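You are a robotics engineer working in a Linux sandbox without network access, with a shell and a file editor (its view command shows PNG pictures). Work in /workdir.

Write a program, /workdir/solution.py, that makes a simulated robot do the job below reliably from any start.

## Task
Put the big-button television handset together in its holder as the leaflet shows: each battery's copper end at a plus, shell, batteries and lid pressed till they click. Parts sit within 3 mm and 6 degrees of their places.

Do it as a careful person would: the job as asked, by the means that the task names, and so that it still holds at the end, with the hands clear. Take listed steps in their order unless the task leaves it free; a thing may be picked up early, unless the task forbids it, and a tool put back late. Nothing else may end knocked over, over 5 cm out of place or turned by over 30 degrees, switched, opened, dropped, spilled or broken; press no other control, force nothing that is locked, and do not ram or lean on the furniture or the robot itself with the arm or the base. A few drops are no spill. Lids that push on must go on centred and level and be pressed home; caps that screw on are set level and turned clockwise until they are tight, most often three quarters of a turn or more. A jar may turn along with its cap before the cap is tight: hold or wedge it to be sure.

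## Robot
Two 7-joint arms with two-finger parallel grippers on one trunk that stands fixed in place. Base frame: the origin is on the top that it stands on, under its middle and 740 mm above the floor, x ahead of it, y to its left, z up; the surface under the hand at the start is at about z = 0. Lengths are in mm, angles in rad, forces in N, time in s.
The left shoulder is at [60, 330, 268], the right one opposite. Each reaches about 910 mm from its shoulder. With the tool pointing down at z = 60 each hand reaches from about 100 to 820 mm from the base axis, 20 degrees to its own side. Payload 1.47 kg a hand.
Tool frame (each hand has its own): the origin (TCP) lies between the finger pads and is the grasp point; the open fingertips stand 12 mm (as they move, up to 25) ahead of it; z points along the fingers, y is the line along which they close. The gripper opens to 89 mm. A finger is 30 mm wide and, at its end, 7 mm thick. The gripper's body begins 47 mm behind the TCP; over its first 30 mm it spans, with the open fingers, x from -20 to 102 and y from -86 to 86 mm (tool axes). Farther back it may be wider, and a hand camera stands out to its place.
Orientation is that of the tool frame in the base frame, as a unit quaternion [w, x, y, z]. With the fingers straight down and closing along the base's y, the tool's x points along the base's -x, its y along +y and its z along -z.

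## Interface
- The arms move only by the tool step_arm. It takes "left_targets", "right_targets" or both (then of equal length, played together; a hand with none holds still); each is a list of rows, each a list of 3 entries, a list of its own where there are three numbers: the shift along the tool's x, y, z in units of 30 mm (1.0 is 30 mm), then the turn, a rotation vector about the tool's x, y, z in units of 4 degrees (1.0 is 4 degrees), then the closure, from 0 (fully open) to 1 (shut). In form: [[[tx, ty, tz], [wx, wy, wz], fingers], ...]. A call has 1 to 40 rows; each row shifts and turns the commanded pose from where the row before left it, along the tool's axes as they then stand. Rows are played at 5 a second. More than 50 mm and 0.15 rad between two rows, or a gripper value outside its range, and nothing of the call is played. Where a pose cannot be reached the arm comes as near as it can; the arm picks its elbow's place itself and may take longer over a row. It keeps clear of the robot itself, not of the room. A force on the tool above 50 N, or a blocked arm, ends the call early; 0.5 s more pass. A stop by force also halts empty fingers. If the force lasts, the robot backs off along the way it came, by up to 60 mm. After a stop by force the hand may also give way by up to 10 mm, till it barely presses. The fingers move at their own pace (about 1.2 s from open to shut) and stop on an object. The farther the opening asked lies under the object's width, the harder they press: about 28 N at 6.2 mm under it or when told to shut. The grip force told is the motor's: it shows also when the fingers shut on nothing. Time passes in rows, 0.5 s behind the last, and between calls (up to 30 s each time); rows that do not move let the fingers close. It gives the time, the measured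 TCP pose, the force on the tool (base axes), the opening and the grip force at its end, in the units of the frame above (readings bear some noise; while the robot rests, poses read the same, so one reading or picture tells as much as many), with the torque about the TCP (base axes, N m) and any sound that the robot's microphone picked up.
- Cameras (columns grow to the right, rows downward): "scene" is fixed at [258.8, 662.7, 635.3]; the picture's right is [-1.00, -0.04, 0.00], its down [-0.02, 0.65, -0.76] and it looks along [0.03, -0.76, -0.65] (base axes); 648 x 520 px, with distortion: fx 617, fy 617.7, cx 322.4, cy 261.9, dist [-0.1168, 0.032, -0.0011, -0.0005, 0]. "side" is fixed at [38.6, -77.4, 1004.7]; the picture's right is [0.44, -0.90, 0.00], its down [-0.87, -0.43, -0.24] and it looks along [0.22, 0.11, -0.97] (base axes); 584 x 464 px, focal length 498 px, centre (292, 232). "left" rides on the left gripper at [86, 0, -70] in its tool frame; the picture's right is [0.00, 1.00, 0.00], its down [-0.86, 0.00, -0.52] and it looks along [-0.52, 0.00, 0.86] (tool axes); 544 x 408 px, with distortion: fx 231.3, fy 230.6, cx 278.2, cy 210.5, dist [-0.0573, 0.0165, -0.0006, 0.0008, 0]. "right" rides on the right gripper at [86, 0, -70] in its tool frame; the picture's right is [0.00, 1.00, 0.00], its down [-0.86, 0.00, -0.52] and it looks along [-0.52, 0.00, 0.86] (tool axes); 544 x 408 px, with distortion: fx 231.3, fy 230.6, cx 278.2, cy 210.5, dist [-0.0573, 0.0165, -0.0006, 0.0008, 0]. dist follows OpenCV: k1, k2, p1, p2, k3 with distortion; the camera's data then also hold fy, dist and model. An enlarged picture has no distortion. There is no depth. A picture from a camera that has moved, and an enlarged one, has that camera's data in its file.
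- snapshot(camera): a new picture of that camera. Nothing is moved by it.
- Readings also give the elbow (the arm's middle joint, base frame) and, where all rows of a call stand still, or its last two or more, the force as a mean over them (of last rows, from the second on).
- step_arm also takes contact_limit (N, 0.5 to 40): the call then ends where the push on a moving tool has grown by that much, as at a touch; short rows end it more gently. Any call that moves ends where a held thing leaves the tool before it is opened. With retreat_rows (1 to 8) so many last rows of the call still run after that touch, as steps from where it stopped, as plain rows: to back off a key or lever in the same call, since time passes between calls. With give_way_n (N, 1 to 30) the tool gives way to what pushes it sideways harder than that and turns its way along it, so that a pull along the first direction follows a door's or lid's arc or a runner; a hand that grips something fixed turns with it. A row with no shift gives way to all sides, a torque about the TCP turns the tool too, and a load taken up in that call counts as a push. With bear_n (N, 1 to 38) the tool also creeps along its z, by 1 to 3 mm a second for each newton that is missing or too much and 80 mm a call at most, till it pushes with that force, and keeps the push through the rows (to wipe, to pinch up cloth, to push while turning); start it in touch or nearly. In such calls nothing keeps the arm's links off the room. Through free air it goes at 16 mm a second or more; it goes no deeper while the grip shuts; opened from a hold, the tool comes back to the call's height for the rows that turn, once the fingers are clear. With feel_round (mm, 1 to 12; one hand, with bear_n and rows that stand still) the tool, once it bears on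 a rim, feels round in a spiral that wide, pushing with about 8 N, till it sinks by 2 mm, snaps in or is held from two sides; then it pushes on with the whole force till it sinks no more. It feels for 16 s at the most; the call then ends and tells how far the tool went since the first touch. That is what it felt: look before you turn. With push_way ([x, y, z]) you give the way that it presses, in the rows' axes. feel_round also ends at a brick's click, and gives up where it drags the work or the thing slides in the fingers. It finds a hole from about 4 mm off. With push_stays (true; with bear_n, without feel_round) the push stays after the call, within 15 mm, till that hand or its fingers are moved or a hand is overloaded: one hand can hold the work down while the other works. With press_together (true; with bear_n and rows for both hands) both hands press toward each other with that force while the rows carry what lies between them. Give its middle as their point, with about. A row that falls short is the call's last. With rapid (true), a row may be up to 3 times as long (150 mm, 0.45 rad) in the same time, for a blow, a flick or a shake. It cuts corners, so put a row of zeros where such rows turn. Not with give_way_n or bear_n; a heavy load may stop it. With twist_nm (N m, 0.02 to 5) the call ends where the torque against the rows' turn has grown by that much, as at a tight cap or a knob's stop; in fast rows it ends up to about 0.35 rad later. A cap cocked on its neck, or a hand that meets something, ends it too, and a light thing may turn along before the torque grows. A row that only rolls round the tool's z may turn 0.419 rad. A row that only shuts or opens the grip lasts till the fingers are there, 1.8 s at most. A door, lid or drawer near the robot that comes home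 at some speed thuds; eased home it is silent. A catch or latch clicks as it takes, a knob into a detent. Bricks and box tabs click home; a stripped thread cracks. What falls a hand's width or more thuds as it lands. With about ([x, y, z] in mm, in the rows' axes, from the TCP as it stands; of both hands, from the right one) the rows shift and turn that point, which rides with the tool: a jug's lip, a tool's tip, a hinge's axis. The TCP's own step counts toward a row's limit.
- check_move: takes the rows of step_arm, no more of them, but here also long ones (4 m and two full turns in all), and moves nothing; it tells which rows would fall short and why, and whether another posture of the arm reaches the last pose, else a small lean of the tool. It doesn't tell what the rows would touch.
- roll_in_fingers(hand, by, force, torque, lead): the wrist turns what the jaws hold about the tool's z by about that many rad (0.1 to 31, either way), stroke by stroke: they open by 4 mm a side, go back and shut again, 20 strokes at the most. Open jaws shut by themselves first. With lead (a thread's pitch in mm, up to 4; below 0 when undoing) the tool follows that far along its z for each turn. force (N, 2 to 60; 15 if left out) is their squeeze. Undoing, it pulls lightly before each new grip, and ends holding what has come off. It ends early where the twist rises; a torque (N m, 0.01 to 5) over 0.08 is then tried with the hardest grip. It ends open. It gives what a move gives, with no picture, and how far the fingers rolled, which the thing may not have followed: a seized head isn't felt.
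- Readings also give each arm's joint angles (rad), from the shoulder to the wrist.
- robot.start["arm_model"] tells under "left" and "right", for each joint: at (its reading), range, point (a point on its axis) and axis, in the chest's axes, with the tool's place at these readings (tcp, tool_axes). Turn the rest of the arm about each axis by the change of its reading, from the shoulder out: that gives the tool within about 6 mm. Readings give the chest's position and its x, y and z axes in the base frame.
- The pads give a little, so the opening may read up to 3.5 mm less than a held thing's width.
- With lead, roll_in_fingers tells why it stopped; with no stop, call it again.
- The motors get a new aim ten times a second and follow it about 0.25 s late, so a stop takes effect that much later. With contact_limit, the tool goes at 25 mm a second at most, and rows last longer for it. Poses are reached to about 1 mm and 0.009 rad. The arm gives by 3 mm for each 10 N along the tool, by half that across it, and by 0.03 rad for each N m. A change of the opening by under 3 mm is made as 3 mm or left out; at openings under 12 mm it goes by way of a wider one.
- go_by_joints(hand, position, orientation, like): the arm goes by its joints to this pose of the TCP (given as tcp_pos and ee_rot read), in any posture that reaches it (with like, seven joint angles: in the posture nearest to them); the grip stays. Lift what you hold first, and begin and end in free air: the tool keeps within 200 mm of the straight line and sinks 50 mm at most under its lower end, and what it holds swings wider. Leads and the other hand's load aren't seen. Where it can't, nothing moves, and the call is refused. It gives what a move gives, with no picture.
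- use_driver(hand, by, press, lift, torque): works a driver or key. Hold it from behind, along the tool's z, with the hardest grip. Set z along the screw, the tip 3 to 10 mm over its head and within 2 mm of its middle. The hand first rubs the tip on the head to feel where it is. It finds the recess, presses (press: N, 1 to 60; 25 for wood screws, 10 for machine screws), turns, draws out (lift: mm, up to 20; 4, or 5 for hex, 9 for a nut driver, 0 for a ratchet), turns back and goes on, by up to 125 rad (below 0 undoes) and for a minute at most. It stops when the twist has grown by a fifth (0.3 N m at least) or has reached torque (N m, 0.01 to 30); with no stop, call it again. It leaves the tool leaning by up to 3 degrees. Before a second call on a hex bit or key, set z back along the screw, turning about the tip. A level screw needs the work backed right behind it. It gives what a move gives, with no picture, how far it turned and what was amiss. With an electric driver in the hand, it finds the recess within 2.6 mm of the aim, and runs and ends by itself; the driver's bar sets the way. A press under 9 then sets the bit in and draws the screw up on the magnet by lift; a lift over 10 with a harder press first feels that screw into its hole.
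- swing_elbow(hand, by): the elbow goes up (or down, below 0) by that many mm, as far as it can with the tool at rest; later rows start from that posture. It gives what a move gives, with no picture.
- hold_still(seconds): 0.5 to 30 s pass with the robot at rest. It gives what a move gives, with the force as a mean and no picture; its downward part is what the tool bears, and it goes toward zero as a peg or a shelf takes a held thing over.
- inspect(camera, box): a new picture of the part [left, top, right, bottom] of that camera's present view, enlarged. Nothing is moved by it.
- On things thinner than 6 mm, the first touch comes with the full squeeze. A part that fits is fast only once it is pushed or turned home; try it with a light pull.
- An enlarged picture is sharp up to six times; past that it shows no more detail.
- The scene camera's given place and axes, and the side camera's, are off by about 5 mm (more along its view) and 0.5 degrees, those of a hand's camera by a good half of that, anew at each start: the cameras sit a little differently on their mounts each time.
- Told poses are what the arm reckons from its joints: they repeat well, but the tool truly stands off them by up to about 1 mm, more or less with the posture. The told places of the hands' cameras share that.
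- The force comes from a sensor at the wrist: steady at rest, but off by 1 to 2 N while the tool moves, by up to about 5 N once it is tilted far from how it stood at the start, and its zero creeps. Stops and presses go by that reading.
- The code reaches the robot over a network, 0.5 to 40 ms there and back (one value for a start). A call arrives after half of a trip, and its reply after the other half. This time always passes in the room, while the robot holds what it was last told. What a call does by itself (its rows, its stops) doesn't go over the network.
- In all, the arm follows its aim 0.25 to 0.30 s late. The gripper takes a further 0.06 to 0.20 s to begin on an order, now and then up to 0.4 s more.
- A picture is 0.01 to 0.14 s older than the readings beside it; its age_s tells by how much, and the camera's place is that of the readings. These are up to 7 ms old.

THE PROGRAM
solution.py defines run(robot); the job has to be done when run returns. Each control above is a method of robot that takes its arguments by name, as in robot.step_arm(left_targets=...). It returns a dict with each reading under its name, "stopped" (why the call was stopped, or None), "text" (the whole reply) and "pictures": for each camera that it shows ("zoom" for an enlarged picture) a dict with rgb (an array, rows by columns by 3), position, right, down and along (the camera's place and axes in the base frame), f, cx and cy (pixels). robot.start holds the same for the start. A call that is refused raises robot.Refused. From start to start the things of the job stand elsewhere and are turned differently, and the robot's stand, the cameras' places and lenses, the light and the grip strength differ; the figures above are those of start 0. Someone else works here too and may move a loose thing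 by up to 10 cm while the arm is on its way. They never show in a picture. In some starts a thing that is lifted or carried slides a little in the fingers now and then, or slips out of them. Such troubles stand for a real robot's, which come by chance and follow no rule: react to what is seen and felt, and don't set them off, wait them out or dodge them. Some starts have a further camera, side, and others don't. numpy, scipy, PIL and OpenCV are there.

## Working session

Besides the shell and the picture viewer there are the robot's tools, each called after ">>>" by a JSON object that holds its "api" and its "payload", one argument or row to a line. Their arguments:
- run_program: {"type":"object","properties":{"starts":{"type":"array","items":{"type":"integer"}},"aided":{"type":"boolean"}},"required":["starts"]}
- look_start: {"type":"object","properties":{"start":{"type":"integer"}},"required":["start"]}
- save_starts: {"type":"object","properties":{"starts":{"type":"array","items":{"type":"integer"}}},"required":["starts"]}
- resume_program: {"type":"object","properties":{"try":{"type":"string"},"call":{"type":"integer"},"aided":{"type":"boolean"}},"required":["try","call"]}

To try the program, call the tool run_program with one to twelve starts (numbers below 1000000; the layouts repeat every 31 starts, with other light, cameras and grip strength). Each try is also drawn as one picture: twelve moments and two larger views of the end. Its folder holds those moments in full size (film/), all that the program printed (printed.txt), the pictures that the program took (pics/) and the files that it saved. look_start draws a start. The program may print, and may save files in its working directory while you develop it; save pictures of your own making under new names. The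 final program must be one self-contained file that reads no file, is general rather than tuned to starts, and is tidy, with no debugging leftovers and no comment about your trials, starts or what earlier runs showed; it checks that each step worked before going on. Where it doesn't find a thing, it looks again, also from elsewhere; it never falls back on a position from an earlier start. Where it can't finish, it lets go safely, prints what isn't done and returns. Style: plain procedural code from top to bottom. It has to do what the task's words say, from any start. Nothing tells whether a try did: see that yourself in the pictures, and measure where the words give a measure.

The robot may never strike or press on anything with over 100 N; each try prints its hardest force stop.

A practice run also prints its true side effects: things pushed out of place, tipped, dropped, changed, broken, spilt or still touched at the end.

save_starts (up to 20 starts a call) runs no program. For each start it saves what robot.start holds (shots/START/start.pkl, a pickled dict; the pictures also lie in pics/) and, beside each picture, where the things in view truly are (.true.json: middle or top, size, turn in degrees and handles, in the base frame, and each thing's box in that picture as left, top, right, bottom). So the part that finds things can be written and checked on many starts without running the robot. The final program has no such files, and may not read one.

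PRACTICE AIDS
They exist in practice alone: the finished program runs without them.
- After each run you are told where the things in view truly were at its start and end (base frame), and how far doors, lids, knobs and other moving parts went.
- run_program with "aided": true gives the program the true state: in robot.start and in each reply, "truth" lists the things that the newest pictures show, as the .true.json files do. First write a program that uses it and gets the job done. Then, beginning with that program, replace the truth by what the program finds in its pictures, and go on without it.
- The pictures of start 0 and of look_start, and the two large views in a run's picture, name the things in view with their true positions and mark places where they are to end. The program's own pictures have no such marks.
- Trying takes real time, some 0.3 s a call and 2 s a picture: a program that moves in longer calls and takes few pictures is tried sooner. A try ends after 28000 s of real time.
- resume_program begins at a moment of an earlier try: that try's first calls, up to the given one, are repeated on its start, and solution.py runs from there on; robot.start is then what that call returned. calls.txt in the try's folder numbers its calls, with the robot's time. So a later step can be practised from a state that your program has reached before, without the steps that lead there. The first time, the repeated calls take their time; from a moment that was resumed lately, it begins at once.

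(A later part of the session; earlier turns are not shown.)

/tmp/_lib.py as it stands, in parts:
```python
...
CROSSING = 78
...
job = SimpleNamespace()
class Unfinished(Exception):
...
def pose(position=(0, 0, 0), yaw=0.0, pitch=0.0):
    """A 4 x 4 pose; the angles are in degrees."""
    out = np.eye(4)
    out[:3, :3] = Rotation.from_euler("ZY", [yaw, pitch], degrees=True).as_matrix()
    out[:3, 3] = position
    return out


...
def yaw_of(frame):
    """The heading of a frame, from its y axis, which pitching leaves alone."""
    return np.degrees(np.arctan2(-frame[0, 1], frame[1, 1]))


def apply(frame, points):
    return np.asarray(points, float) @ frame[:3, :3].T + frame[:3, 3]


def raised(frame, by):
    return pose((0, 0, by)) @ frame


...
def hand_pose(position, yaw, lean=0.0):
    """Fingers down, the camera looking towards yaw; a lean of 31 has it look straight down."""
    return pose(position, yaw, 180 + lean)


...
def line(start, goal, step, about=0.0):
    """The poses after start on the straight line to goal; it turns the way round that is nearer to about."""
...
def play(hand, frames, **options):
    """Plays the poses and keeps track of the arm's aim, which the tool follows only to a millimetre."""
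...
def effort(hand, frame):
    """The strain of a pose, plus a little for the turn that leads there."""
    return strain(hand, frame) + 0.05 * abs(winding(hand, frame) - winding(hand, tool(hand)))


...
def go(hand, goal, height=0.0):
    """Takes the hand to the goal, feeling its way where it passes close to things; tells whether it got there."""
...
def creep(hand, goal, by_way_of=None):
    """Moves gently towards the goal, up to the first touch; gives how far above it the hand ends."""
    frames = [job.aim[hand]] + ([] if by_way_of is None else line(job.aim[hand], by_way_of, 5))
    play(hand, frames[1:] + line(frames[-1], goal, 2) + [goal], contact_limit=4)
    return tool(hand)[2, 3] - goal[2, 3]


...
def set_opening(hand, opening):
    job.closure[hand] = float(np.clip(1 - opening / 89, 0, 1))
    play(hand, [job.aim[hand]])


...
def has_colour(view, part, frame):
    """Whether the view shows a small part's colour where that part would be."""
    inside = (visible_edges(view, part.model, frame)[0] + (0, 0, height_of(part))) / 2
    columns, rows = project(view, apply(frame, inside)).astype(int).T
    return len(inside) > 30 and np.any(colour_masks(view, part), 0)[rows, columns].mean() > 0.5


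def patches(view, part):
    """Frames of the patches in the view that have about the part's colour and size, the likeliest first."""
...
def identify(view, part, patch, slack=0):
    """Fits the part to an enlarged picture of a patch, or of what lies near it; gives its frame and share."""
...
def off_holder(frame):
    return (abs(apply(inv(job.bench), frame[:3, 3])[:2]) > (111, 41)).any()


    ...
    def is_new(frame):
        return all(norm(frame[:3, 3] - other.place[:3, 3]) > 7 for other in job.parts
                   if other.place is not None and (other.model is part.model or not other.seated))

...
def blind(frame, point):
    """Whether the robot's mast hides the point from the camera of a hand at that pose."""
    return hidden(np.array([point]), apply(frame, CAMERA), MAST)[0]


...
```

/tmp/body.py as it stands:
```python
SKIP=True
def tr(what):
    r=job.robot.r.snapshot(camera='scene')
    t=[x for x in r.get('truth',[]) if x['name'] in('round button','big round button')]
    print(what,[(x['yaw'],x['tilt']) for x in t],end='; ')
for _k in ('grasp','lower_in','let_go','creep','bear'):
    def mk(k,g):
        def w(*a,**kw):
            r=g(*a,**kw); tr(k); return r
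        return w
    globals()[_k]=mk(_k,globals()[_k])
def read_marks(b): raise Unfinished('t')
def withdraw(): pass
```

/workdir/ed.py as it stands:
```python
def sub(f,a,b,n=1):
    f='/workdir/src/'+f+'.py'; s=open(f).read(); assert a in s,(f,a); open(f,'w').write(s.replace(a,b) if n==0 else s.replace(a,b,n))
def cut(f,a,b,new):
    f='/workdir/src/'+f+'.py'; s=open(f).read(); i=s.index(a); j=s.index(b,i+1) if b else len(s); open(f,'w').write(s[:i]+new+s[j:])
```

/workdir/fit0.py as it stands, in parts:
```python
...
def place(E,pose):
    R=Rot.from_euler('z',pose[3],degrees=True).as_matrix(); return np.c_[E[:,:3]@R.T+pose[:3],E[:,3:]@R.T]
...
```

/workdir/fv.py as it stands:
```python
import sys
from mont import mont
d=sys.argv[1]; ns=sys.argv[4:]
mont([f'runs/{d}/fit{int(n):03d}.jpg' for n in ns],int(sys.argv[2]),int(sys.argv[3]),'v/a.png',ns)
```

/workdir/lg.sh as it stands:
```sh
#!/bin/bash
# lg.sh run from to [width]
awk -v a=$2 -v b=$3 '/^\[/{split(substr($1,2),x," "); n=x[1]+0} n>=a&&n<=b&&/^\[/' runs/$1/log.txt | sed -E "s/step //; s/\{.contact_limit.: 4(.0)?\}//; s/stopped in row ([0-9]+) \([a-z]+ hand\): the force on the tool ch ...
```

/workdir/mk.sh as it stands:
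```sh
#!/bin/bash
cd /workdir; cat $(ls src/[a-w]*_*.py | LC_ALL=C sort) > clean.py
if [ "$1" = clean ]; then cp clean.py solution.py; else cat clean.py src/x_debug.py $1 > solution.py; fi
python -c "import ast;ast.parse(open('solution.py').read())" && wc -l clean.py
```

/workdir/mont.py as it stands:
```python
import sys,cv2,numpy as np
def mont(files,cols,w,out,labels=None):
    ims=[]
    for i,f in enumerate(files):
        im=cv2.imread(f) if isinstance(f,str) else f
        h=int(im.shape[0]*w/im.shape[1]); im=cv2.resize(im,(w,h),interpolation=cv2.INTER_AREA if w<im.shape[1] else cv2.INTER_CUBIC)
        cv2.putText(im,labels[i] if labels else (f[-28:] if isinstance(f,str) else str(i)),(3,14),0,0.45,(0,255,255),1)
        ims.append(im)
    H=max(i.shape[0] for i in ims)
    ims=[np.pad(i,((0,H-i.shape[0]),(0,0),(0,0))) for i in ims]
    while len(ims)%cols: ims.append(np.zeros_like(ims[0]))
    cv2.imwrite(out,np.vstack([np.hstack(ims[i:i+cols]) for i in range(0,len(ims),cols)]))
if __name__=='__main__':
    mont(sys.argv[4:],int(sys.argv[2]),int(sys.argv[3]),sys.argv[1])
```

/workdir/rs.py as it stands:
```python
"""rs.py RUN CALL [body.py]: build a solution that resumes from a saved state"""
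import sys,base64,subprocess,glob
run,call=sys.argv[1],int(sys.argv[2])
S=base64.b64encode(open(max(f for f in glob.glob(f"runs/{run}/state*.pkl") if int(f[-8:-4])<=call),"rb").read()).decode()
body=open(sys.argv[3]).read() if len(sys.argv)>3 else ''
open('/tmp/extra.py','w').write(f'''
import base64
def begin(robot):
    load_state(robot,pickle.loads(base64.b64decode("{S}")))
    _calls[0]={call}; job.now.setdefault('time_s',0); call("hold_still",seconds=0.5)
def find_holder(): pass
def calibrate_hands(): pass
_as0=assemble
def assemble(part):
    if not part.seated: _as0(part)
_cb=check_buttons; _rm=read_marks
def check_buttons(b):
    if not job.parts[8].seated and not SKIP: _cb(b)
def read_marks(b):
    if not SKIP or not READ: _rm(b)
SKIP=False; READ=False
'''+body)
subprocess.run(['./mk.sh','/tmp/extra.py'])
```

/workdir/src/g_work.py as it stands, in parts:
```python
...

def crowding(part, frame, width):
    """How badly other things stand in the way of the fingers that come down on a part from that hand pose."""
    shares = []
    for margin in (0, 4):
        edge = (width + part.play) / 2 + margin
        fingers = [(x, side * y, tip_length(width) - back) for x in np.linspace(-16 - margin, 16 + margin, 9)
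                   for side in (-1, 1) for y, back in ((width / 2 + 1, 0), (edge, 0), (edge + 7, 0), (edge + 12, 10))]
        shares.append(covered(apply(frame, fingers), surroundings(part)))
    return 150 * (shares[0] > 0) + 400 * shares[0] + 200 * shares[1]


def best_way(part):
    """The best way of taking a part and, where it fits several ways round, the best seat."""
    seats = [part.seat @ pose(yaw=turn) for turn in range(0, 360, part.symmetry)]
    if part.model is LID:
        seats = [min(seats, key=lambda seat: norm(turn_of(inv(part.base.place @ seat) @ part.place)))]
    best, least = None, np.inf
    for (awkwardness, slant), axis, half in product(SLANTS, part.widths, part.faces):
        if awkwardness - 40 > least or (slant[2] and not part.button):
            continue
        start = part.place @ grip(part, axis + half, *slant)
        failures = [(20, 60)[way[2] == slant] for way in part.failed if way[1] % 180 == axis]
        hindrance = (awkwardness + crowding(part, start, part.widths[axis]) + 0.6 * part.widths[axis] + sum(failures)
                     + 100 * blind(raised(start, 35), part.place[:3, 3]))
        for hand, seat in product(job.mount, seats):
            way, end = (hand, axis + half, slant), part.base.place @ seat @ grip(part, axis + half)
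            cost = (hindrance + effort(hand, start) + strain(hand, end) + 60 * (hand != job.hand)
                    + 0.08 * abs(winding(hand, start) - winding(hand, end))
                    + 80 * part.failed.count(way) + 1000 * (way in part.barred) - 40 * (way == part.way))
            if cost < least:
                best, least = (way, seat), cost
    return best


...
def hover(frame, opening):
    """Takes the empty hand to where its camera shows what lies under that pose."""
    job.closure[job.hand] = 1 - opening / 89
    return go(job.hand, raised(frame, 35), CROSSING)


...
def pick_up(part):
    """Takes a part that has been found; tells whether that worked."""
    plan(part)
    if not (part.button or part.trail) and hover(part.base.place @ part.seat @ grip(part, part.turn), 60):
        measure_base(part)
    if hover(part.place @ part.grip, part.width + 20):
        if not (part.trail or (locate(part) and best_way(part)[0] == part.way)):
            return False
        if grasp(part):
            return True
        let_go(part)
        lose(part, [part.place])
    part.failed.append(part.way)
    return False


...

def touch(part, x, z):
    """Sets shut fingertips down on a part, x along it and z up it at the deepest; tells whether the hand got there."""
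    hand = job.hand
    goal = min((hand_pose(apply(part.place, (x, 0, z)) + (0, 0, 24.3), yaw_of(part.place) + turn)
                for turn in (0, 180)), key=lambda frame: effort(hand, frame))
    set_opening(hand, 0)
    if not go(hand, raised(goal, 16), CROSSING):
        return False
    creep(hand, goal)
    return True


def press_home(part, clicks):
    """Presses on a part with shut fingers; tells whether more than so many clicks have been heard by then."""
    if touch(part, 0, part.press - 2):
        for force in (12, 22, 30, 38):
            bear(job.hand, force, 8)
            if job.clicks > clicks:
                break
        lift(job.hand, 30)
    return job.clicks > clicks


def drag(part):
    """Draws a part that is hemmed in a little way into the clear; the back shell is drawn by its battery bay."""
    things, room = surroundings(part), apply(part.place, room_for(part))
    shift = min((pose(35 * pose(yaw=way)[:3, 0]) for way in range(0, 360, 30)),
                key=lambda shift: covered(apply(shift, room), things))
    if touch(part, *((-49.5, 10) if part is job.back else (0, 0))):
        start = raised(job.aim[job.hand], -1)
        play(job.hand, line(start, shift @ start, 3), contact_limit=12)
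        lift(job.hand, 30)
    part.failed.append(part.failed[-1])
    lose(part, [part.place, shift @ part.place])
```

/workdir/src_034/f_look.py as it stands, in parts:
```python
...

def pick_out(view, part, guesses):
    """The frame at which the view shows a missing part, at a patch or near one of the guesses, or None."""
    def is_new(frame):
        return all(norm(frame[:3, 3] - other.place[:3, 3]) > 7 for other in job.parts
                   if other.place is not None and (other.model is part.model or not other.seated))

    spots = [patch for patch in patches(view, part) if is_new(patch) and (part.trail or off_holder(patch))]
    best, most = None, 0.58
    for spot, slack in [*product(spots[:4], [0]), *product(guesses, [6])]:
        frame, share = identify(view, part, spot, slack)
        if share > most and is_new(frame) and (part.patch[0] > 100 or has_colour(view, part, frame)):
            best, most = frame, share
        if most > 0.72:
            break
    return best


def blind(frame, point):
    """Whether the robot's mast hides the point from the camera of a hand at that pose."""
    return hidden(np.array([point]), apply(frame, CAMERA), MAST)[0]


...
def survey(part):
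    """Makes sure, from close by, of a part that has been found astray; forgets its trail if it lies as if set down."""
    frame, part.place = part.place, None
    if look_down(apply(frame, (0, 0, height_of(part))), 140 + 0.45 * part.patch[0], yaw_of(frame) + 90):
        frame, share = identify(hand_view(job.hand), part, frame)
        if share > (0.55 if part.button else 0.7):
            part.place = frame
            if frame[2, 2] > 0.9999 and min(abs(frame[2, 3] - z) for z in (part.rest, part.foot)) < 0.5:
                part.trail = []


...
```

```bash
cd /workdir && python - <<'E'
from ed import *
cut('f_look','def pick_out','def blind','''def is_new(part, frame):
    """Whether what shows at that frame is not another part, whose place is known."""
    return all(norm(frame[:3, 3] - other.place[:3, 3]) > 7 for other in job.parts
               if other.place is not None and (other.model is part.model or not other.seated))


def pick_out(view, part, guesses):
    """The frame at which the view shows a missing part, at a patch or near one of the guesses, or None."""
    spots = [patch for patch in patches(view, part) if is_new(part, patch) and (part.trail or off_holder(patch))]
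    best, most = None, 0.58
    for spot, slack in [*product(spots[:4], [0]), *product(guesses, [6])]:
        frame, share = identify(view, part, spot, slack)
        if share > most and is_new(part, frame) and (part.patch[0] > 100 or has_colour(view, part, frame)):
            best, most = frame, share
        if most > 0.72:
            break
    return best


''')
sub('f_look','if share > (0.55 if part.button else 0.7):','if share > (0.55 if part.button else 0.7) and is_new(part, frame):')
E
./lg.sh 034_start61 316 470 170 | grep -v "set_opening\| go \|swin\|slide" | awk '!/identify/ || $5>0.7' | head -70
```

```text
[316 443s] #### DROP first battery 51.58592982333804 (-19.77,-46.86,55.14 y-13.05 t-0.0,0.0)
[316 443s] GO FAILED left (-48.24,-5.68,76.16 y179.77 t-0.0,0.0) at (-41.84,-14.58,77.28 y176.93 t-0.1,0.2) [ 0.61 0.13 0.26 2.38 -0.05 0.65 -0.72]
[322 449s] fit#102 shows_seated BATTERY 0.00 (-48.48,-5.68,37.21 y-0.23 t-0.0,-0.0) d (0.00,-0.00,0.00 y-0.00 t-0.0,0.0)
[322 449s] !!!! FAILED shows_seated first battery
[326 453s] fit#103 identify* BATTERY 0.59 (-21.83,-47.01,2.38 y162.70 t0.7,-0.0) d (-0.33,-1.28,-2.95 y0.10 t0.7,-0.0)
[326 453s] fit#104 identify* BATTERY 0.87 (-12.13,-50.29,2.90 y-17.16 t-1.0,0.0) d (0.57,1.05,-2.43 y0.24 t-1.0,0.0)
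[329 458s] fit#105 identify* BATTERY 0.88 (-11.54,-50.61,3.72 y-18.31 t1.1,-0.0) d (-4.36,-0.13,0.83 y-1.15 t2.1,0.0)
[329 458s] fit#106 identify* BATTERY 0.59 (-21.17,-47.61,3.77 y159.92 t-3.4,-0.1) d (4.44,0.11,0.70 y-2.91 t-4.4,-0.1)
[330 458s] ==== plan first battery left 90 (0, 11, 0) TRAIL (-11.54,-50.61,3.72 y-18.31 t1.1,-0.0)
[332 465s] l creep/grasp 14 (-15.67,-60.65,44.78 y71.78 t-0.2,-1.0) F [-0.1 0.4 0.9] o 51.1 J0.6,0.2,0.3 TOUCH 5
[332 465s] !!!! FAILED grasp first battery
[338 469s] fit#107 identify* BATTERY 0.59 (-22.36,-48.89,1.42 y162.66 t-2.0,-0.0) d (-0.14,-0.35,-3.91 y-0.59 t-2.0,-0.0)
[338 469s] fit#108 identify* BATTERY 0.83 (-12.58,-51.80,2.33 y-17.48 t1.7,0.0) d (0.35,0.38,-3.00 y-0.74 t1.7,0.0)
[341 474s] fit#109 identify* BATTERY 0.89 (-11.90,-50.58,3.85 y-18.31 t1.4,0.0) d (-4.67,1.37,1.51 y-0.83 t-0.3,-0.0)
[341 474s] fit#110 identify* BATTERY 0.58 (-21.52,-47.57,3.85 y160.04 t-3.8,-0.1) d (4.75,-1.35,1.81 y-2.48 t-2.1,-0.0)
[342 474s] ==== plan first battery left 270 (0, -11, 0) TRAIL (-11.90,-50.58,3.85 y-18.31 t1.4,0.0)
[344 486s] l creep/grasp 15 (-15.87,-60.75,45.08 y-108.35 t0.1,1.4) F [-0.2 0. 0.8] o 50.9 J0.8,0.2,0.2 TOUCH 5
[344 486s] !!!! FAILED grasp first battery
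[350 490s] fit#111 identify* BATTERY 0.53 (-0.00,-72.42,9.86 y72.83 t-27.5,0.6) d (18.15,-16.99,-35.47 y91.13 t-27.5,0.6)
[354 498s] fit#112 identify* BATTERY 0.44 (-27.75,-48.28,-4.53 y162.18 t2.9,0.0) d (3.16,2.16,-9.86 y-0.41 t2.9,0.0)
[354 498s] fit#113 identify* BATTERY 0.69 (-12.54,-51.23,4.91 y-17.22 t1.5,-0.0) d (2.22,-0.44,-0.42 y0.19 t1.5,-0.0)
[355 498s] fit#114 identify* BATTERY 0.40 (-31.08,-47.96,-8.45 y164.69 t-13.6,1.2) d (-19.03,-3.53,-53.78 y-177.01 t-13.6,1.2)
[358 509s] fit#115 identify* BATTERY 0.70 (-12.21,-52.47,3.90 y-15.30 t3.1,1.9) d (-4.35,-1.08,-1.02 y1.87 t1.5,2.0)
[358 509s] fit#116 identify* BATTERY 0.36 (-21.89,-49.42,3.93 y165.91 t-4.8,-1.8) d (4.49,1.03,-0.72 y3.09 t-3.2,-1.9)
[362 513s] fit#117 identify* BATTERY 0.36 (-22.40,-49.92,1.48 y162.79 t-0.3,-0.0) d (-0.51,-0.10,-3.85 y-5.77 t-0.3,-0.0)
[362 513s] fit#118 identify* BATTERY 0.75 (-12.36,-52.87,1.89 y-14.70 t6.0,2.0) d (0.93,-0.80,-3.44 y-3.26 t6.0,2.0)
[365 518s] fit#119 identify* BATTERY 0.88 (-11.59,-51.52,3.89 y-17.20 t2.5,-0.6) d (-4.40,1.58,1.89 y-2.23 t-3.4,-2.8)
[365 518s] fit#120 identify* BATTERY 0.62 (-21.24,-48.53,3.73 y162.74 t-5.0,-1.8) d (4.45,-2.01,2.77 y-2.52 t0.9,0.4)
[366 518s] ==== plan first battery left 180 (0, 0, 0) TRAIL (-11.59,-51.52,3.89 y-17.20 t2.5,-0.6)
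[368 527s] l creep/grasp 15 (-13.24,-50.36,60.68 y163.17 t2.3,0.3) F [ 0. -0.3 0.1] o 17.5 J0.7,0.2,0.3 TOUCH 2
[368 527s] !!!! FAILED grasp first battery
[374 533s] fit#121 identify* BATTERY 0.61 (-21.92,-45.57,0.00 y164.69 t4.2,-0.1) d (0.17,-2.50,-5.33 y2.50 t4.2,-0.1)
[374 533s] fit#122 identify* BATTERY 0.81 (-11.88,-49.79,2.00 y-17.18 t-0.7,-2.6) d (0.68,1.56,-3.33 y0.63 t-0.7,-2.6)
[377 537s] fit#123 identify* BATTERY 0.93 (-11.79,-50.68,3.77 y-18.22 t1.0,0.0) d (-4.67,-0.91,1.74 y-1.01 t1.7,2.7)
[377 537s] fit#124 identify* BATTERY 0.64 (-21.43,-47.77,3.98 y160.20 t-3.5,1.8) d (4.75,0.99,1.82 y-2.61 t-4.1,-0.8)
[380 547s] l creep/touch 10 (-12.44,-50.76,44.88 y161.87 t-0.2,0.0) F [-0.5 0. 0.5] o 0.0 J0.7,0.2,0.2 TOUCH 3
[381 550s] l drag 12 (-42.59,-68.18,43.98 y161.87 t-0.0,-0.2) F [ 0. -0.2 0.1] o 0.0 J0.7,0.1,0.3 {'contact_limit': 12} 
[386 555s] fit#125 identify* BATTERY 0.56 (-21.75,-46.36,0.91 y163.78 t2.2,-0.0) d (-0.19,-2.34,-4.42 y1.61 t2.2,-0.0)
[386 555s] fit#126 identify* BATTERY 0.84 (-12.02,-49.67,1.37 y-15.73 t-2.6,-2.3) d (0.47,2.16,-3.96 y2.11 t-2.6,-2.3)
[389 559s] fit#127 identify* BATTERY 0.91 (-11.68,-50.90,3.90 y-19.54 t3.2,-1.4) d (-4.45,-1.19,2.52 y-3.77 t5.6,1.1)
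[389 559s] fit#128 identify* BATTERY 0.63 (-21.30,-47.54,3.39 y160.55 t-3.0,-0.1) d (4.59,0.54,1.57 y-3.61 t-5.4,-2.6)
[390 559s] ==== plan first battery left 180 (0, 11, 0) TRAIL (-11.68,-50.90,3.90 y-19.54 t3.2,-1.4)
[392 568s] l creep/grasp 14 (-2.35,-53.29,47.88 y160.33 t3.4,1.4) F [-0.2 -0.1 0.8] o 17.5 J0.8,0.2,0.2 TOUCH 5
[392 568s] !!!! FAILED grasp first battery
[398 574s] fit#129 identify* BATTERY 0.59 (-22.17,-45.36,-0.19 y164.60 t4.4,-0.1) d (0.42,-2.16,-5.53 y2.52 t4.4,-0.1)
[398 574s] fit#130 identify* BATTERY 0.78 (-12.10,-49.67,1.97 y-17.24 t-0.6,-2.6) d (0.48,1.15,-3.36 y0.68 t-0.6,-2.6)
[401 578s] fit#131 identify* BATTERY 0.90 (-11.82,-50.88,4.56 y-20.32 t4.4,-1.8) d (-4.39,-1.19,2.54 y-3.07 t4.8,0.8)
[401 578s] fit#132 identify* BATTERY 0.62 (-21.39,-47.46,3.94 y159.91 t-4.0,2.5) d (4.54,0.73,1.85 y-2.85 t-4.5,-0.1)
[402 578s] ==== plan first battery left 90 (22, 11, 0) TRAIL (-11.82,-50.88,4.56 y-20.32 t4.4,-1.8)
[404 586s] l creep/grasp 14 (-12.63,-48.76,53.38 y69.77 t23.8,-4.3) F [-0.7 0.1 0.4] o 50.9 J0.6,0.4,0.3 TOUCH 4
[404 586s] !!!! FAILED grasp first battery
[410 590s] fit#133 identify* BATTERY 0.59 (-22.06,-48.81,1.04 y162.82 t-2.2,-0.0) d (-0.15,-0.24,-4.29 y0.79 t-2.2,-0.0)
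[410 590s] fit#134 identify* BATTERY 0.87 (-12.30,-51.76,1.92 y-17.31 t1.9,-0.0) d (0.35,0.44,-3.41 y0.66 t1.9,-0.0)
[413 594s] fit#135 identify* BATTERY 0.89 (-11.73,-50.53,3.59 y-18.20 t1.2,0.0) d (-4.77,1.34,1.67 y-0.89 t-0.8,-0.0)
[413 594s] fit#136 identify* BATTERY 0.61 (-21.35,-47.54,3.64 y160.00 t-3.6,-0.1) d (4.84,-1.34,2.05 y-2.69 t-1.7,-0.0)
[414 594s] ==== plan first battery left 90 (0, 0, 0) TRAIL (-11.73,-50.53,3.59 y-18.20 t1.2,0.0)
[416 600s] l creep/grasp 15 (-13.63,-48.96,65.38 y72.46 t-0.3,-0.4) F [-0.4 5.1 8. ] o 52.3 J0.6,0.2,0.3 TOUCH 2
[416 600s] !!!! FAILED grasp first battery
[422 605s] fit#137 identify* BATTERY 0.51 (-22.09,-48.87,1.25 y162.37 t-2.3,0.0) d (-0.03,0.03,-4.08 y0.37 t-2.3,0.0)
[422 605s] fit#138 identify* BATTERY 0.82 (-12.29,-51.68,2.28 y-17.47 t1.9,-0.0) d (0.22,0.34,-3.05 y0.54 t1.9,-0.0)
[425 610s] fit#139 identify* BATTERY 0.87 (-11.77,-50.47,3.96 y-18.32 t1.1,0.0) d (-4.81,1.31,1.67 y-0.85 t-0.8,-0.0)
[425 610s] fit#140 identify* BATTERY 0.58 (-21.40,-47.48,3.97 y160.39 t-3.5,-0.1) d (4.89,-1.26,2.02 y-2.15 t-1.5,-0.0)
[428 620s] l creep/touch 10 (-11.84,-51.26,44.48 y161.61 t-0.2,0.0) F [-0.4 0.2 0.7] o 0.0 J0.7,0.2,0.3 TOUCH 3
[429 623s] l drag 12 (-29.02,-81.22,43.58 y161.61 t0.0,0.0) F [-0.1 -0.1 0.1] o 0.0 J0.7,0.1,0.3 {'contact_limit': 12} 
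[434 628s] fit#141 identify* BATTERY 0.61 (-21.58,-45.31,0.02 y164.22 t3.5,-0.1) d (0.45,-2.74,-5.31 y2.31 t3.5,-0.1)
[434 628s] fit#142 identify* BATTERY 0.84 (-11.67,-49.60,1.99 y-17.48 t-0.5,-2.2) d (0.30,1.74,-3.34 y0.62 t-0.5,-2.2)
[437 632s] fit#143 identify* BATTERY 0.89 (-11.79,-50.63,3.93 y-18.40 t1.3,0.0) d (-4.82,-1.10,1.91 y-0.90 t1.8,2.2)
[437 632s] fit#144 identify* BATTERY 0.55 (-21.43,-47.63,3.96 y160.23 t-3.5,-0.1) d (4.92,1.13,1.85 y-2.27 t-3.9,-2.3)
[438 632s] ==== plan first battery left 180 (35, 11, 0) TRAIL (-11.79,-50.63,3.93 y-18.40 t1.3,0.0)
[440 642s] l creep/grasp 16 (-22.83,-47.43,56.38 y161.62 t36.4,0.2) F [-0.6 0.1 -0.1] o 17.3 J0.5,0.1,0.3 TOUCH 6
```

```bash
cd /workdir && python - <<'E'
from ed import *
sub('g_work','''def crowding(part, frame, width):''','''def crowding(part, frame, width, spare):''')
sub('g_work','''    """How badly other things stand in the way of the fingers that come down on a part from that hand pose."""''','''    """How badly other things stand in the way of fingers that come down on a part, open to its width and to spare."""''')
sub('g_work','edge = (width + part.play) / 2 + margin','edge = (width + spare) / 2 + margin')
sub('g_work','''        hindrance = (awkwardness + crowding(part, start, part.widths[axis]) + 0.6 * part.widths[axis] + sum(failures)
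                     + 100 * blind(raised(start, 35), part.place[:3, 3]))''','''        hindrance = (awkwardness + crowding(part, start, part.widths[axis], part.play) + 0.6 * part.widths[axis]
                     + sum(failures) + 100 * blind(raised(start, 35), part.place[:3, 3]))''')
cut('g_work','def touch','def press_home','''def touch(part, spots, turns=(0, 180)):
    """Sets shut fingertips down towards the handiest of these spots of a part; tells whether the hand got there."""
    hand = job.hand
    goals = [hand_pose(spot + (0, 0, 24.3), yaw_of(part.place) + turn)
             for spot, turn in product(apply(part.place, spots), turns)]
    goal = min(goals, key=lambda goal: effort(hand, goal) + crowding(part, goal, 0, 0) + norm((goal - part.place)[:2, 3]))
    set_opening(hand, 0)
    if not go(hand, raised(goal, 16), CROSSING):
        return False
    creep(hand, goal)
    return True


''')
sub('g_work','if touch(part, 0, part.press - 2):','if touch(part, [(0, 0, part.press - 2)]):')
sub('g_work','''    if touch(part, *((-49.5, 10) if part is job.back else (0, 0))):
''','''    spots = list(product(np.linspace(-0.5, 0.5, 5) * part.patch[0], np.linspace(-0.3, 0.3, 3) * part.patch[1], [0]))
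    if touch(part, [(-49.5, 0, 10)]) if part is job.back else touch(part, spots, range(0, 360, 15)):
''')
E
python rs.py 034_start61 378; ls runs/034_start61/state03*; sed -n 325,335p runs/034_start61/calls.txt
```

```text
1295 clean.py
runs/034_start61/state0306.pkl
runs/034_start61/state0329.pkl
runs/034_start61/state0341.pkl
runs/034_start61/state0365.pkl
runs/034_start61/state0389.pkl
325 453.1 s snapshot
326 453.2 s inspect
327 456.2 s check_move
328 457.8 s step_arm
329 457.8 s inspect
330 461.4 s check_move
331 463.0 s step_arm
332 464.7 s step_arm
333 465.6 s step_arm
334 467.0 s step_arm
335 467.0 s check_move
```

```bash
cd /workdir && cat > /tmp/b61.py <<'E'
SKIP=True; READ=True
E
python rs.py 034_start61 365 /tmp/b61.py
```

```text
1295 clean.py
```

>>> {"api": "resume_program", "payload": {
  "try": "034_start61",
  "call": 365
}}

```text
start 61: the program ran to its end; ended at 856 s after 179 calls; force stops 0; side effects: none; picture: runs/035_start61/film.png
truly, at the start (base frame, mm): round button middle [456.0, 77.0, 8.0], turned 8.0 degrees; rocker button middle [255.0, 152.0, 8.0], turned -155.0 degrees; rocker button middle [378.0, 152.0, 8.0], turned -112.0 degrees; big round button middle [312.0, 124.0, 8.0], turned -54.0 degrees; square button middle [450.0, 238.0, 8.0], turned 173.0 degrees; square button middle [124.0, -71.0, 8.0], turned 96.0 degrees; square button middle [248.0, 201.0, 8.0], turned 2.0 degrees; square button middle [260.0, 32.0, 8.0], turned -10.0 degrees; circuit board middle [462.0, -48.0, 17.0], turned -89.0 degrees; handset back shell middle [211.0, -97.0, 10.0], turned 89.0 degrees; copper-ended battery middle [137.0, -138.0, 5.0], turned -155.0 degrees; copper-ended battery middle [389.0, -286.0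, 10.0], turned 120.0 degrees; battery lid middle [452.0, -222.0, 18.0], turned -79.0 degrees; battery rest middle [403.0, -231.0, 9.0], turned -79.0 degrees; handset front shell middle [355.0, -40.0, 24.0], turned -90.0 degrees; router middle [574.0, -338.0, 80.0], turned -90.0 degrees
truly, at the end (base frame, mm): round button middle [367.0, -112.0, 19.0], turned 0.0 degrees; rocker button middle [343.0, -79.0, 19.0], turned 90.0 degrees; rocker button middle [368.0, -80.0, 19.0], turned -90.0 degrees; big round button middle [356.0, -42.0, 19.0], turned -89.0 degrees; square button middle [368.0, -9.0, 19.0], turned 180.0 degrees; square button middle [343.0, -9.0, 19.0], turned 90.0 degrees; square button middle [368.0, 19.0, 19.0], turned 0.0 degrees; square button middle [343.0, 19.0, 19.0], turned 0.0 degrees; circuit board middle [356.0, -39.0, 32.0], turned -90.0 degrees; handset back shell middle [356.0, -39.0, 33.0], turned -90.0 degrees; copper-ended battery middle [298.0, -27.0, 5.0], turned -107.0 degrees; copper-ended battery middle [389.0, -286.0, 10.0], turned 120.0 degrees; battery lid middle [452.0, -222.0, 18.0], turned -79.0 degrees; network plug middle [410.0, -523.0, 7.0], turned -90.0 degrees; video lead middle [293.0, -405.0, 3.0]
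369 gras first battery; 383 drag first battery; 392 go ; 395 gras first battery; 407 gras first battery; 421 drag first battery; 431 gras first battery; 443 gras first battery; 455 gras first battery; 470 drag first battery; 480 gras first battery; 492 gras first battery; 504 gras first battery; 519 drag first battery; 529 gras first battery; 541 gras first battery; Stopped: the first battery would not go in. Not fitted: first battery, second battery, battery lid
```

```bash
cd /workdir && ./lg.sh 035_start61 365 475 170 | grep -v "set_opening\|swin\|slide" | awk '!/identify/ || $5>0.8' | grep -v "go 1\?[0-9] .*o 8[89]" | head -50; rm -f v/a.png; python fv.py 035_start61 2 640 3 4 7 8
```

```text
[366 519s] hold l begin/run/run/<module> 0 (-27.30,-109.42,66.18 y-104.86 t15.2,-0.1) F [ 0. -0.2 0.3] o 88.8 J0.7,-0.0,0.4 {'seconds': 0.5} 
[367 519s] ==== plan first battery left 180 (0, 0, 0) TRAIL (-11.59,-51.52,3.89 y-17.20 t2.5,-0.6)
[368 524s] l go/hover 17 (-12.44,-51.46,61.38 y162.75 t2.4,0.6) F [-0.2 -0.2 0.3] o 30.7 J0.6,0.2,0.3 
[369 525s] l creep/grasp 15 (-12.84,-50.86,60.58 y162.75 t2.4,0.6) F [ 0. -0.2 0.4] o 17.5 J0.7,0.2,0.2 TOUCH 2
[369 525s] !!!! FAILED grasp first battery
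[373 530s] l go/look_down 14 (-11.31,-75.76,196.78 y89.96 t-15.1,-0.0) F [ 0.2 -0.3 0.2] o 88.8 J0.7,-0.2,0.4 
[375 530s] fit#1 identify* BATTERY 0.60 (-22.19,-45.28,-0.40 y164.80 t4.3,2.3) d (0.21,-2.80,-5.73 y2.52 t4.3,2.3)
[375 530s] fit#2 identify* BATTERY 0.80 (-12.11,-49.73,2.10 y-17.34 t-0.6,0.0) d (0.74,1.62,-3.23 y0.38 t-0.6,0.0)
[377 536s] l go/look_down 5 (-6.69,-32.68,87.48 y72.68 t-15.0,0.1) F [ 0. -0.3 0.2] o 88.8 J0.7,0.1,0.3 
[378 536s] fit#3 identify* BATTERY 0.91 (-11.75,-50.83,3.99 y-19.11 t2.4,-2.2) d (-4.34,-0.94,1.89 y-1.79 t3.0,-2.2)
[378 536s] fit#4 identify* BATTERY 0.65 (-21.37,-47.61,3.72 y160.23 t-3.8,-0.1) d (4.48,0.74,1.53 y-2.43 t-4.3,-0.1)
[380 548s] l go/touch 18 (2.24,-59.00,45.38 y175.71 t-0.1,0.1) F [-0.1 0. 0.3] o 0.0 J0.8,0.2,0.2 
[381 551s] l creep/touch/drag 10 (2.64,-58.20,34.98 y175.96 t-0.1,-0.1) F [-0.1 -0.1 0.6] o 0.0 J0.8,0.3,0.2 TOUCH 8
[382 554s] l drag 12 (-27.31,-76.02,34.28 y175.96 t-0.1,-0.1) F [ 0.1 -0.3 0.2] o 0.0 J0.7,0.2,0.2 {'contact_limit': 12} 
[385 559s] l go/look_down 15 (-27.63,-83.32,196.38 y90.19 t-14.9,-0.0) F [ 0. -0.1 0. ] o 88.3 J0.8,-0.3,0.3 
[387 559s] fit#5 identify* BATTERY 0.62 (-21.66,-46.04,1.06 y163.71 t2.2,2.8) d (-0.31,-2.43,-4.27 y-0.03 t2.2,2.8)
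[387 559s] fit#6 identify* BATTERY 0.87 (-11.94,-49.47,1.67 y-15.88 t-2.7,-2.8) d (0.60,1.86,-3.66 y0.37 t-2.7,-2.8)
[389 564s] l go/look_down 5 (-7.19,-32.38,87.18 y74.19 t-15.0,-0.0) F [0. 0. 0.2] o 88.3 J0.8,0.1,0.2 
[390 564s] fit#7 identify* BATTERY 0.90 (-11.77,-50.92,4.45 y-19.63 t3.2,-1.5) d (-4.56,-1.48,2.73 y-3.68 t5.8,1.5)
[390 564s] fit#8 identify* BATTERY 0.60 (-21.40,-47.59,3.94 y160.52 t-2.9,-0.1) d (4.70,0.89,1.77 y-3.46 t-5.5,-3.1)
[391 564s] ==== plan first battery left 90 (0, 0, 0) TRAIL (-11.77,-50.92,4.45 y-19.63 t3.2,-1.5)
[392 569s] l go/hover 5 (-13.14,-50.26,64.08 y70.65 t1.4,-2.5) F [-3.3 4.5 11.4] o 65.3 J0.7,0.2,0.3 
[392 569s] GO FAILED left (-12.67,-50.03,59.91 y70.45 t1.5,-3.2) at (-13.14,-50.26,64.08 y70.65 t1.4,-2.5) [ 0.68 0.16 0.27 2.39 0.01 0.6 -2.54]
[393 569s] ==== plan first battery left 180 (0, 11, 0) TRAIL (-11.77,-50.92,4.45 y-19.63 t3.2,-1.5)
[394 574s] l go/hover 15 (-1.75,-52.99,61.08 y160.17 t4.0,1.3) F [-1.3 1.6 5.7] o 30.0 J0.8,0.2,0.2 
[395 574s] l creep/grasp 14 (-0.24,-49.99,60.68 y160.50 t4.2,0.9) F [ 0. -0.2 0.2] o 18.0 J0.8,0.2,0.2 TOUCH 2
[395 574s] !!!! FAILED grasp first battery
[399 580s] l go/look_down 14 (-11.40,-74.66,197.18 y89.86 t-15.1,0.1) F [ 0. -0.4 0.4] o 88.3 J0.9,-0.2,0.3 
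[401 580s] fit#9 identify* BATTERY 0.61 (-21.97,-45.43,-0.60 y164.52 t4.3,-0.1) d (0.46,-2.81,-5.93 y2.77 t4.3,-0.1)
[401 580s] fit#10 identify* BATTERY 0.79 (-11.91,-49.68,1.52 y-17.36 t-0.6,0.0) d (0.43,1.92,-3.81 y0.90 t-0.6,0.0)
[403 586s] l go/look_down 5 (-7.09,-32.28,86.58 y72.53 t-14.9,-0.2) F [ 0. -0.1 0.4] o 88.3 J0.8,0.1,0.2 
[404 586s] fit#11 identify* BATTERY 0.91 (-11.71,-50.47,3.72 y-18.14 t1.2,0.0) d (-4.60,-0.69,2.20 y-0.78 t1.7,0.0)
[404 586s] fit#12 identify* BATTERY 0.63 (-21.32,-47.48,3.79 y160.00 t-4.0,1.8) d (4.67,0.71,2.17 y-2.66 t-4.6,1.8)
[405 586s] ==== plan first battery left 90 (22, 11, 0) TRAIL (-11.71,-50.47,3.72 y-18.14 t1.2,0.0)
[406 592s] l go/hover 7 (-12.54,-51.66,62.38 y71.88 t22.1,-1.1) F [-0.1 0. 0.1] o 63.6 J0.6,0.4,0.3 
[407 593s] l creep/grasp 14 (-11.53,-48.86,49.68 y71.88 t22.1,-1.1) F [-0.3 0.1 0.3] o 50.4 J0.7,0.4,0.2 TOUCH 5
[407 593s] !!!! FAILED grasp first battery
[411 597s] l go/look_down 6 (-12.39,4.64,188.08 y90.23 t15.2,-0.3) F [-0.3 0. 0. ] o 88.3 J0.6,0.2,0.2 
[413 597s] fit#13 identify* BATTERY 0.59 (-22.02,-48.69,1.20 y162.10 t-2.3,1.0) d (-0.07,-0.44,-4.13 y-1.62 t-2.3,1.0)
[413 597s] fit#14 identify* BATTERY 0.84 (-12.24,-51.61,2.10 y-17.44 t2.1,0.0) d (0.27,0.38,-3.23 y-1.15 t2.1,0.0)
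[415 603s] l go/look_down 8 (-7.70,-34.47,87.68 y72.56 t-15.3,0.0) F [-0.2 -0.2 0.4] o 88.3 J0.7,0.1,0.2 
[416 603s] fit#15 identify* BATTERY 0.88 (-11.85,-50.53,3.79 y-18.11 t1.1,0.0) d (-4.89,1.14,1.69 y-0.67 t-1.0,-0.0)
[416 603s] fit#16 identify* BATTERY 0.62 (-21.47,-47.56,3.92 y160.00 t-3.9,1.8) d (4.94,-1.10,2.18 y-2.49 t-1.8,1.9)
[418 616s] l go/touch 18 (2.74,-58.20,44.58 y176.84 t0.2,0.2) F [-0.1 -0.2 0.2] o 0.0 J0.8,0.2,0.2 
[419 618s] l creep/touch/drag 10 (3.64,-57.31,35.08 y176.77 t0.1,0.1) F [ 0. -0.1 0.2] o 0.0 J0.9,0.3,0.1 TOUCH 8
[420 621s] l drag 12 (-26.31,-75.52,34.68 y176.77 t-0.2,0.0) F [ 0. -0.4 0.1] o 0.0 J0.9,0.2,0.1 {'contact_limit': 12} 
[423 626s] l go/look_down 15 (-26.53,-83.82,196.18 y89.93 t-15.2,-0.2) F [ 0.1 -0.1 0.2] o 88.8 J0.9,-0.3,0.2 
[425 626s] fit#17 identify* BATTERY 0.61 (-21.65,-46.24,1.17 y163.79 t2.3,-0.0) d (-0.26,-2.45,-4.16 y0.74 t2.3,-0.0)
[425 626s] fit#18 identify* BATTERY 0.82 (-11.82,-50.27,2.70 y-17.68 t0.2,-0.0) d (0.83,1.45,-2.63 y-0.73 t0.2,-0.0)
[427 631s] l go/look_down 5 (-6.69,-33.58,87.08 y72.21 t-14.8,-0.0) F [-0.2 -0.1 0.2] o 88.8 J0.9,0.1,0.1 
```

View /workdir/v/a.png

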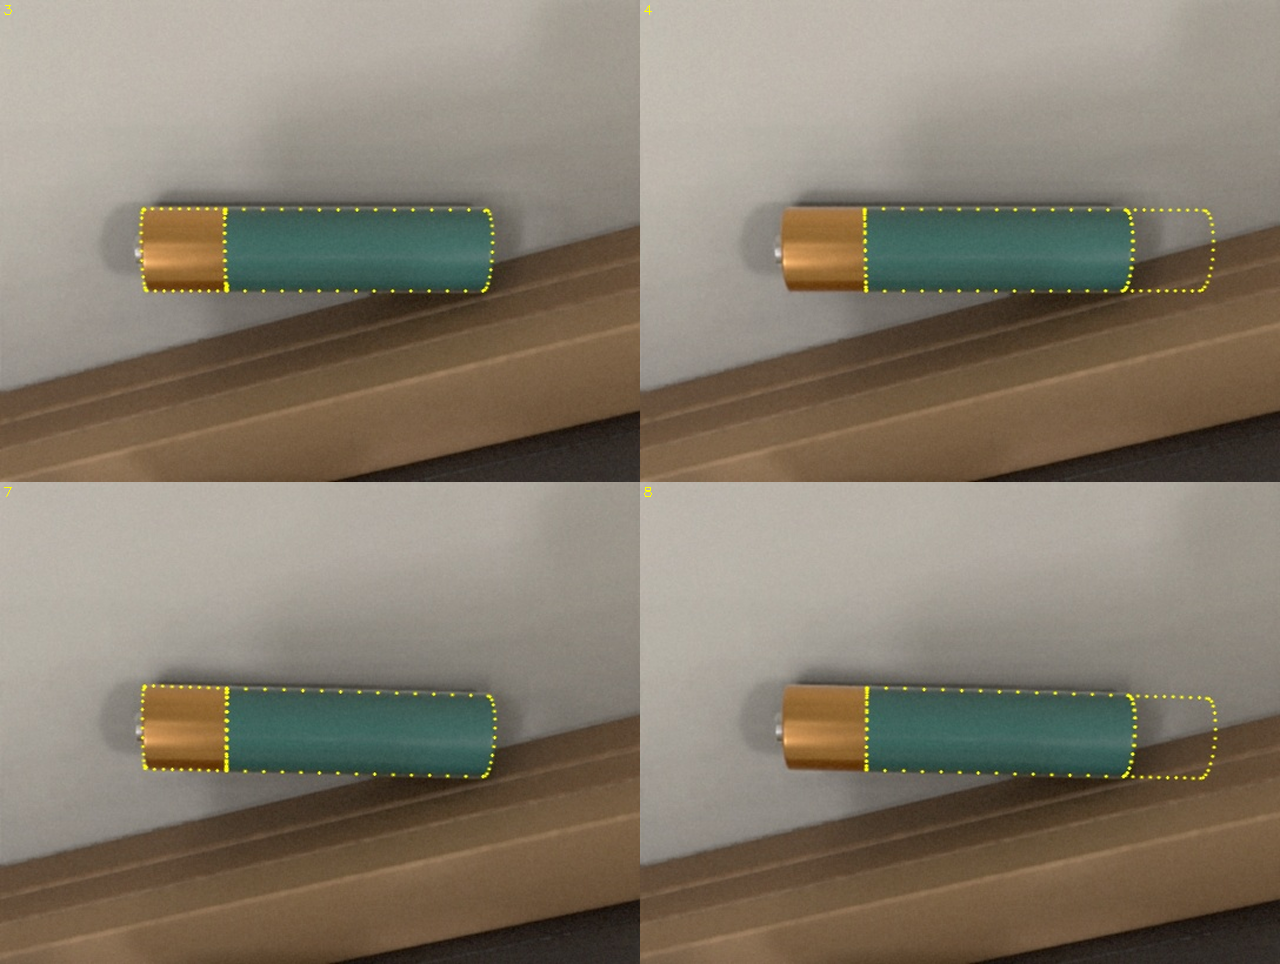

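```bash
cd /workdir && python - <<'E'
from ed import *
sub('g_work','''    if not go(hand, raised(goal, 16), CROSSING):
        return False
    creep(hand, goal)
''','''    if not go(hand, raised(goal, 45), CROSSING):
        return False
    creep(hand, goal, raised(goal, 12))
''')
sub('g_work','''        start = raised(job.aim[job.hand], -1)
        play(job.hand, line(start, shift @ start, 3), contact_limit=12)
''','''        start = job.aim[job.hand]
        play(job.hand, [start] * 5 + line(start, shift @ start, 3), bear_n=4, give_way_n=8)
''')
sub('g_work','''    if hover(part.place @ part.grip, part.width + 20):''','''    if hover(raised(part.place, 20 * bool(part.trail)) @ part.grip, part.width + 20):''')
E
python rs.py 034_start61 365 /tmp/b61.py
```

```text
1295 clean.py
```

>>> {"api": "resume_program", "payload": {
  "try": "034_start61",
  "call": 365
}}

```text
start 61: the program ran to its end; ended at 920 s after 202 calls; force stops 0; side effects: none; picture: runs/036_start61/film.png
truly, at the start (base frame, mm): round button middle [456.0, 77.0, 8.0], turned 8.0 degrees; rocker button middle [255.0, 152.0, 8.0], turned -155.0 degrees; rocker button middle [378.0, 152.0, 8.0], turned -112.0 degrees; big round button middle [312.0, 124.0, 8.0], turned -54.0 degrees; square button middle [450.0, 238.0, 8.0], turned 173.0 degrees; square button middle [124.0, -71.0, 8.0], turned 96.0 degrees; square button middle [248.0, 201.0, 8.0], turned 2.0 degrees; square button middle [260.0, 32.0, 8.0], turned -10.0 degrees; circuit board middle [462.0, -48.0, 17.0], turned -89.0 degrees; handset back shell middle [211.0, -97.0, 10.0], turned 89.0 degrees; copper-ended battery middle [137.0, -138.0, 5.0], turned -155.0 degrees; copper-ended battery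 middle [389.0, -286.0, 10.0], turned 120.0 degrees; battery lid middle [452.0, -222.0, 18.0], turned -79.0 degrees; battery rest middle [403.0, -231.0, 9.0], turned -79.0 degrees; handset front shell middle [355.0, -40.0, 24.0], turned -90.0 degrees; router middle [574.0, -338.0, 80.0], turned -90.0 degrees
truly, at the end (base frame, mm): handset back shell middle [355.0, -39.0, 33.0], turned -90.0 degrees; copper-ended battery middle [348.0, 9.0, 37.0], turned -90.0 degrees; copper-ended battery middle [389.0, -286.0, 10.0], turned 120.0 degrees; battery lid middle [452.0, -222.0, 18.0], turned -79.0 degrees; network plug middle [410.0, -523.0, 7.0], turned -90.0 degrees; video lead middle [293.0, -405.0, 3.0]
369 gras first battery; 383 drag first battery; 393 gras first battery; 405 gras first battery; 417 gras first battery; 431 drag first battery; 441 gras first battery; 453 gras first battery; 465 gras first battery; 479 drag first battery; 489 gras first battery; 501 gras first battery; 514 gras first battery; 528 drag first battery; 552 down first battery; Stopped: the first battery would not go in. Not fitted: first battery, second battery, battery lid
```

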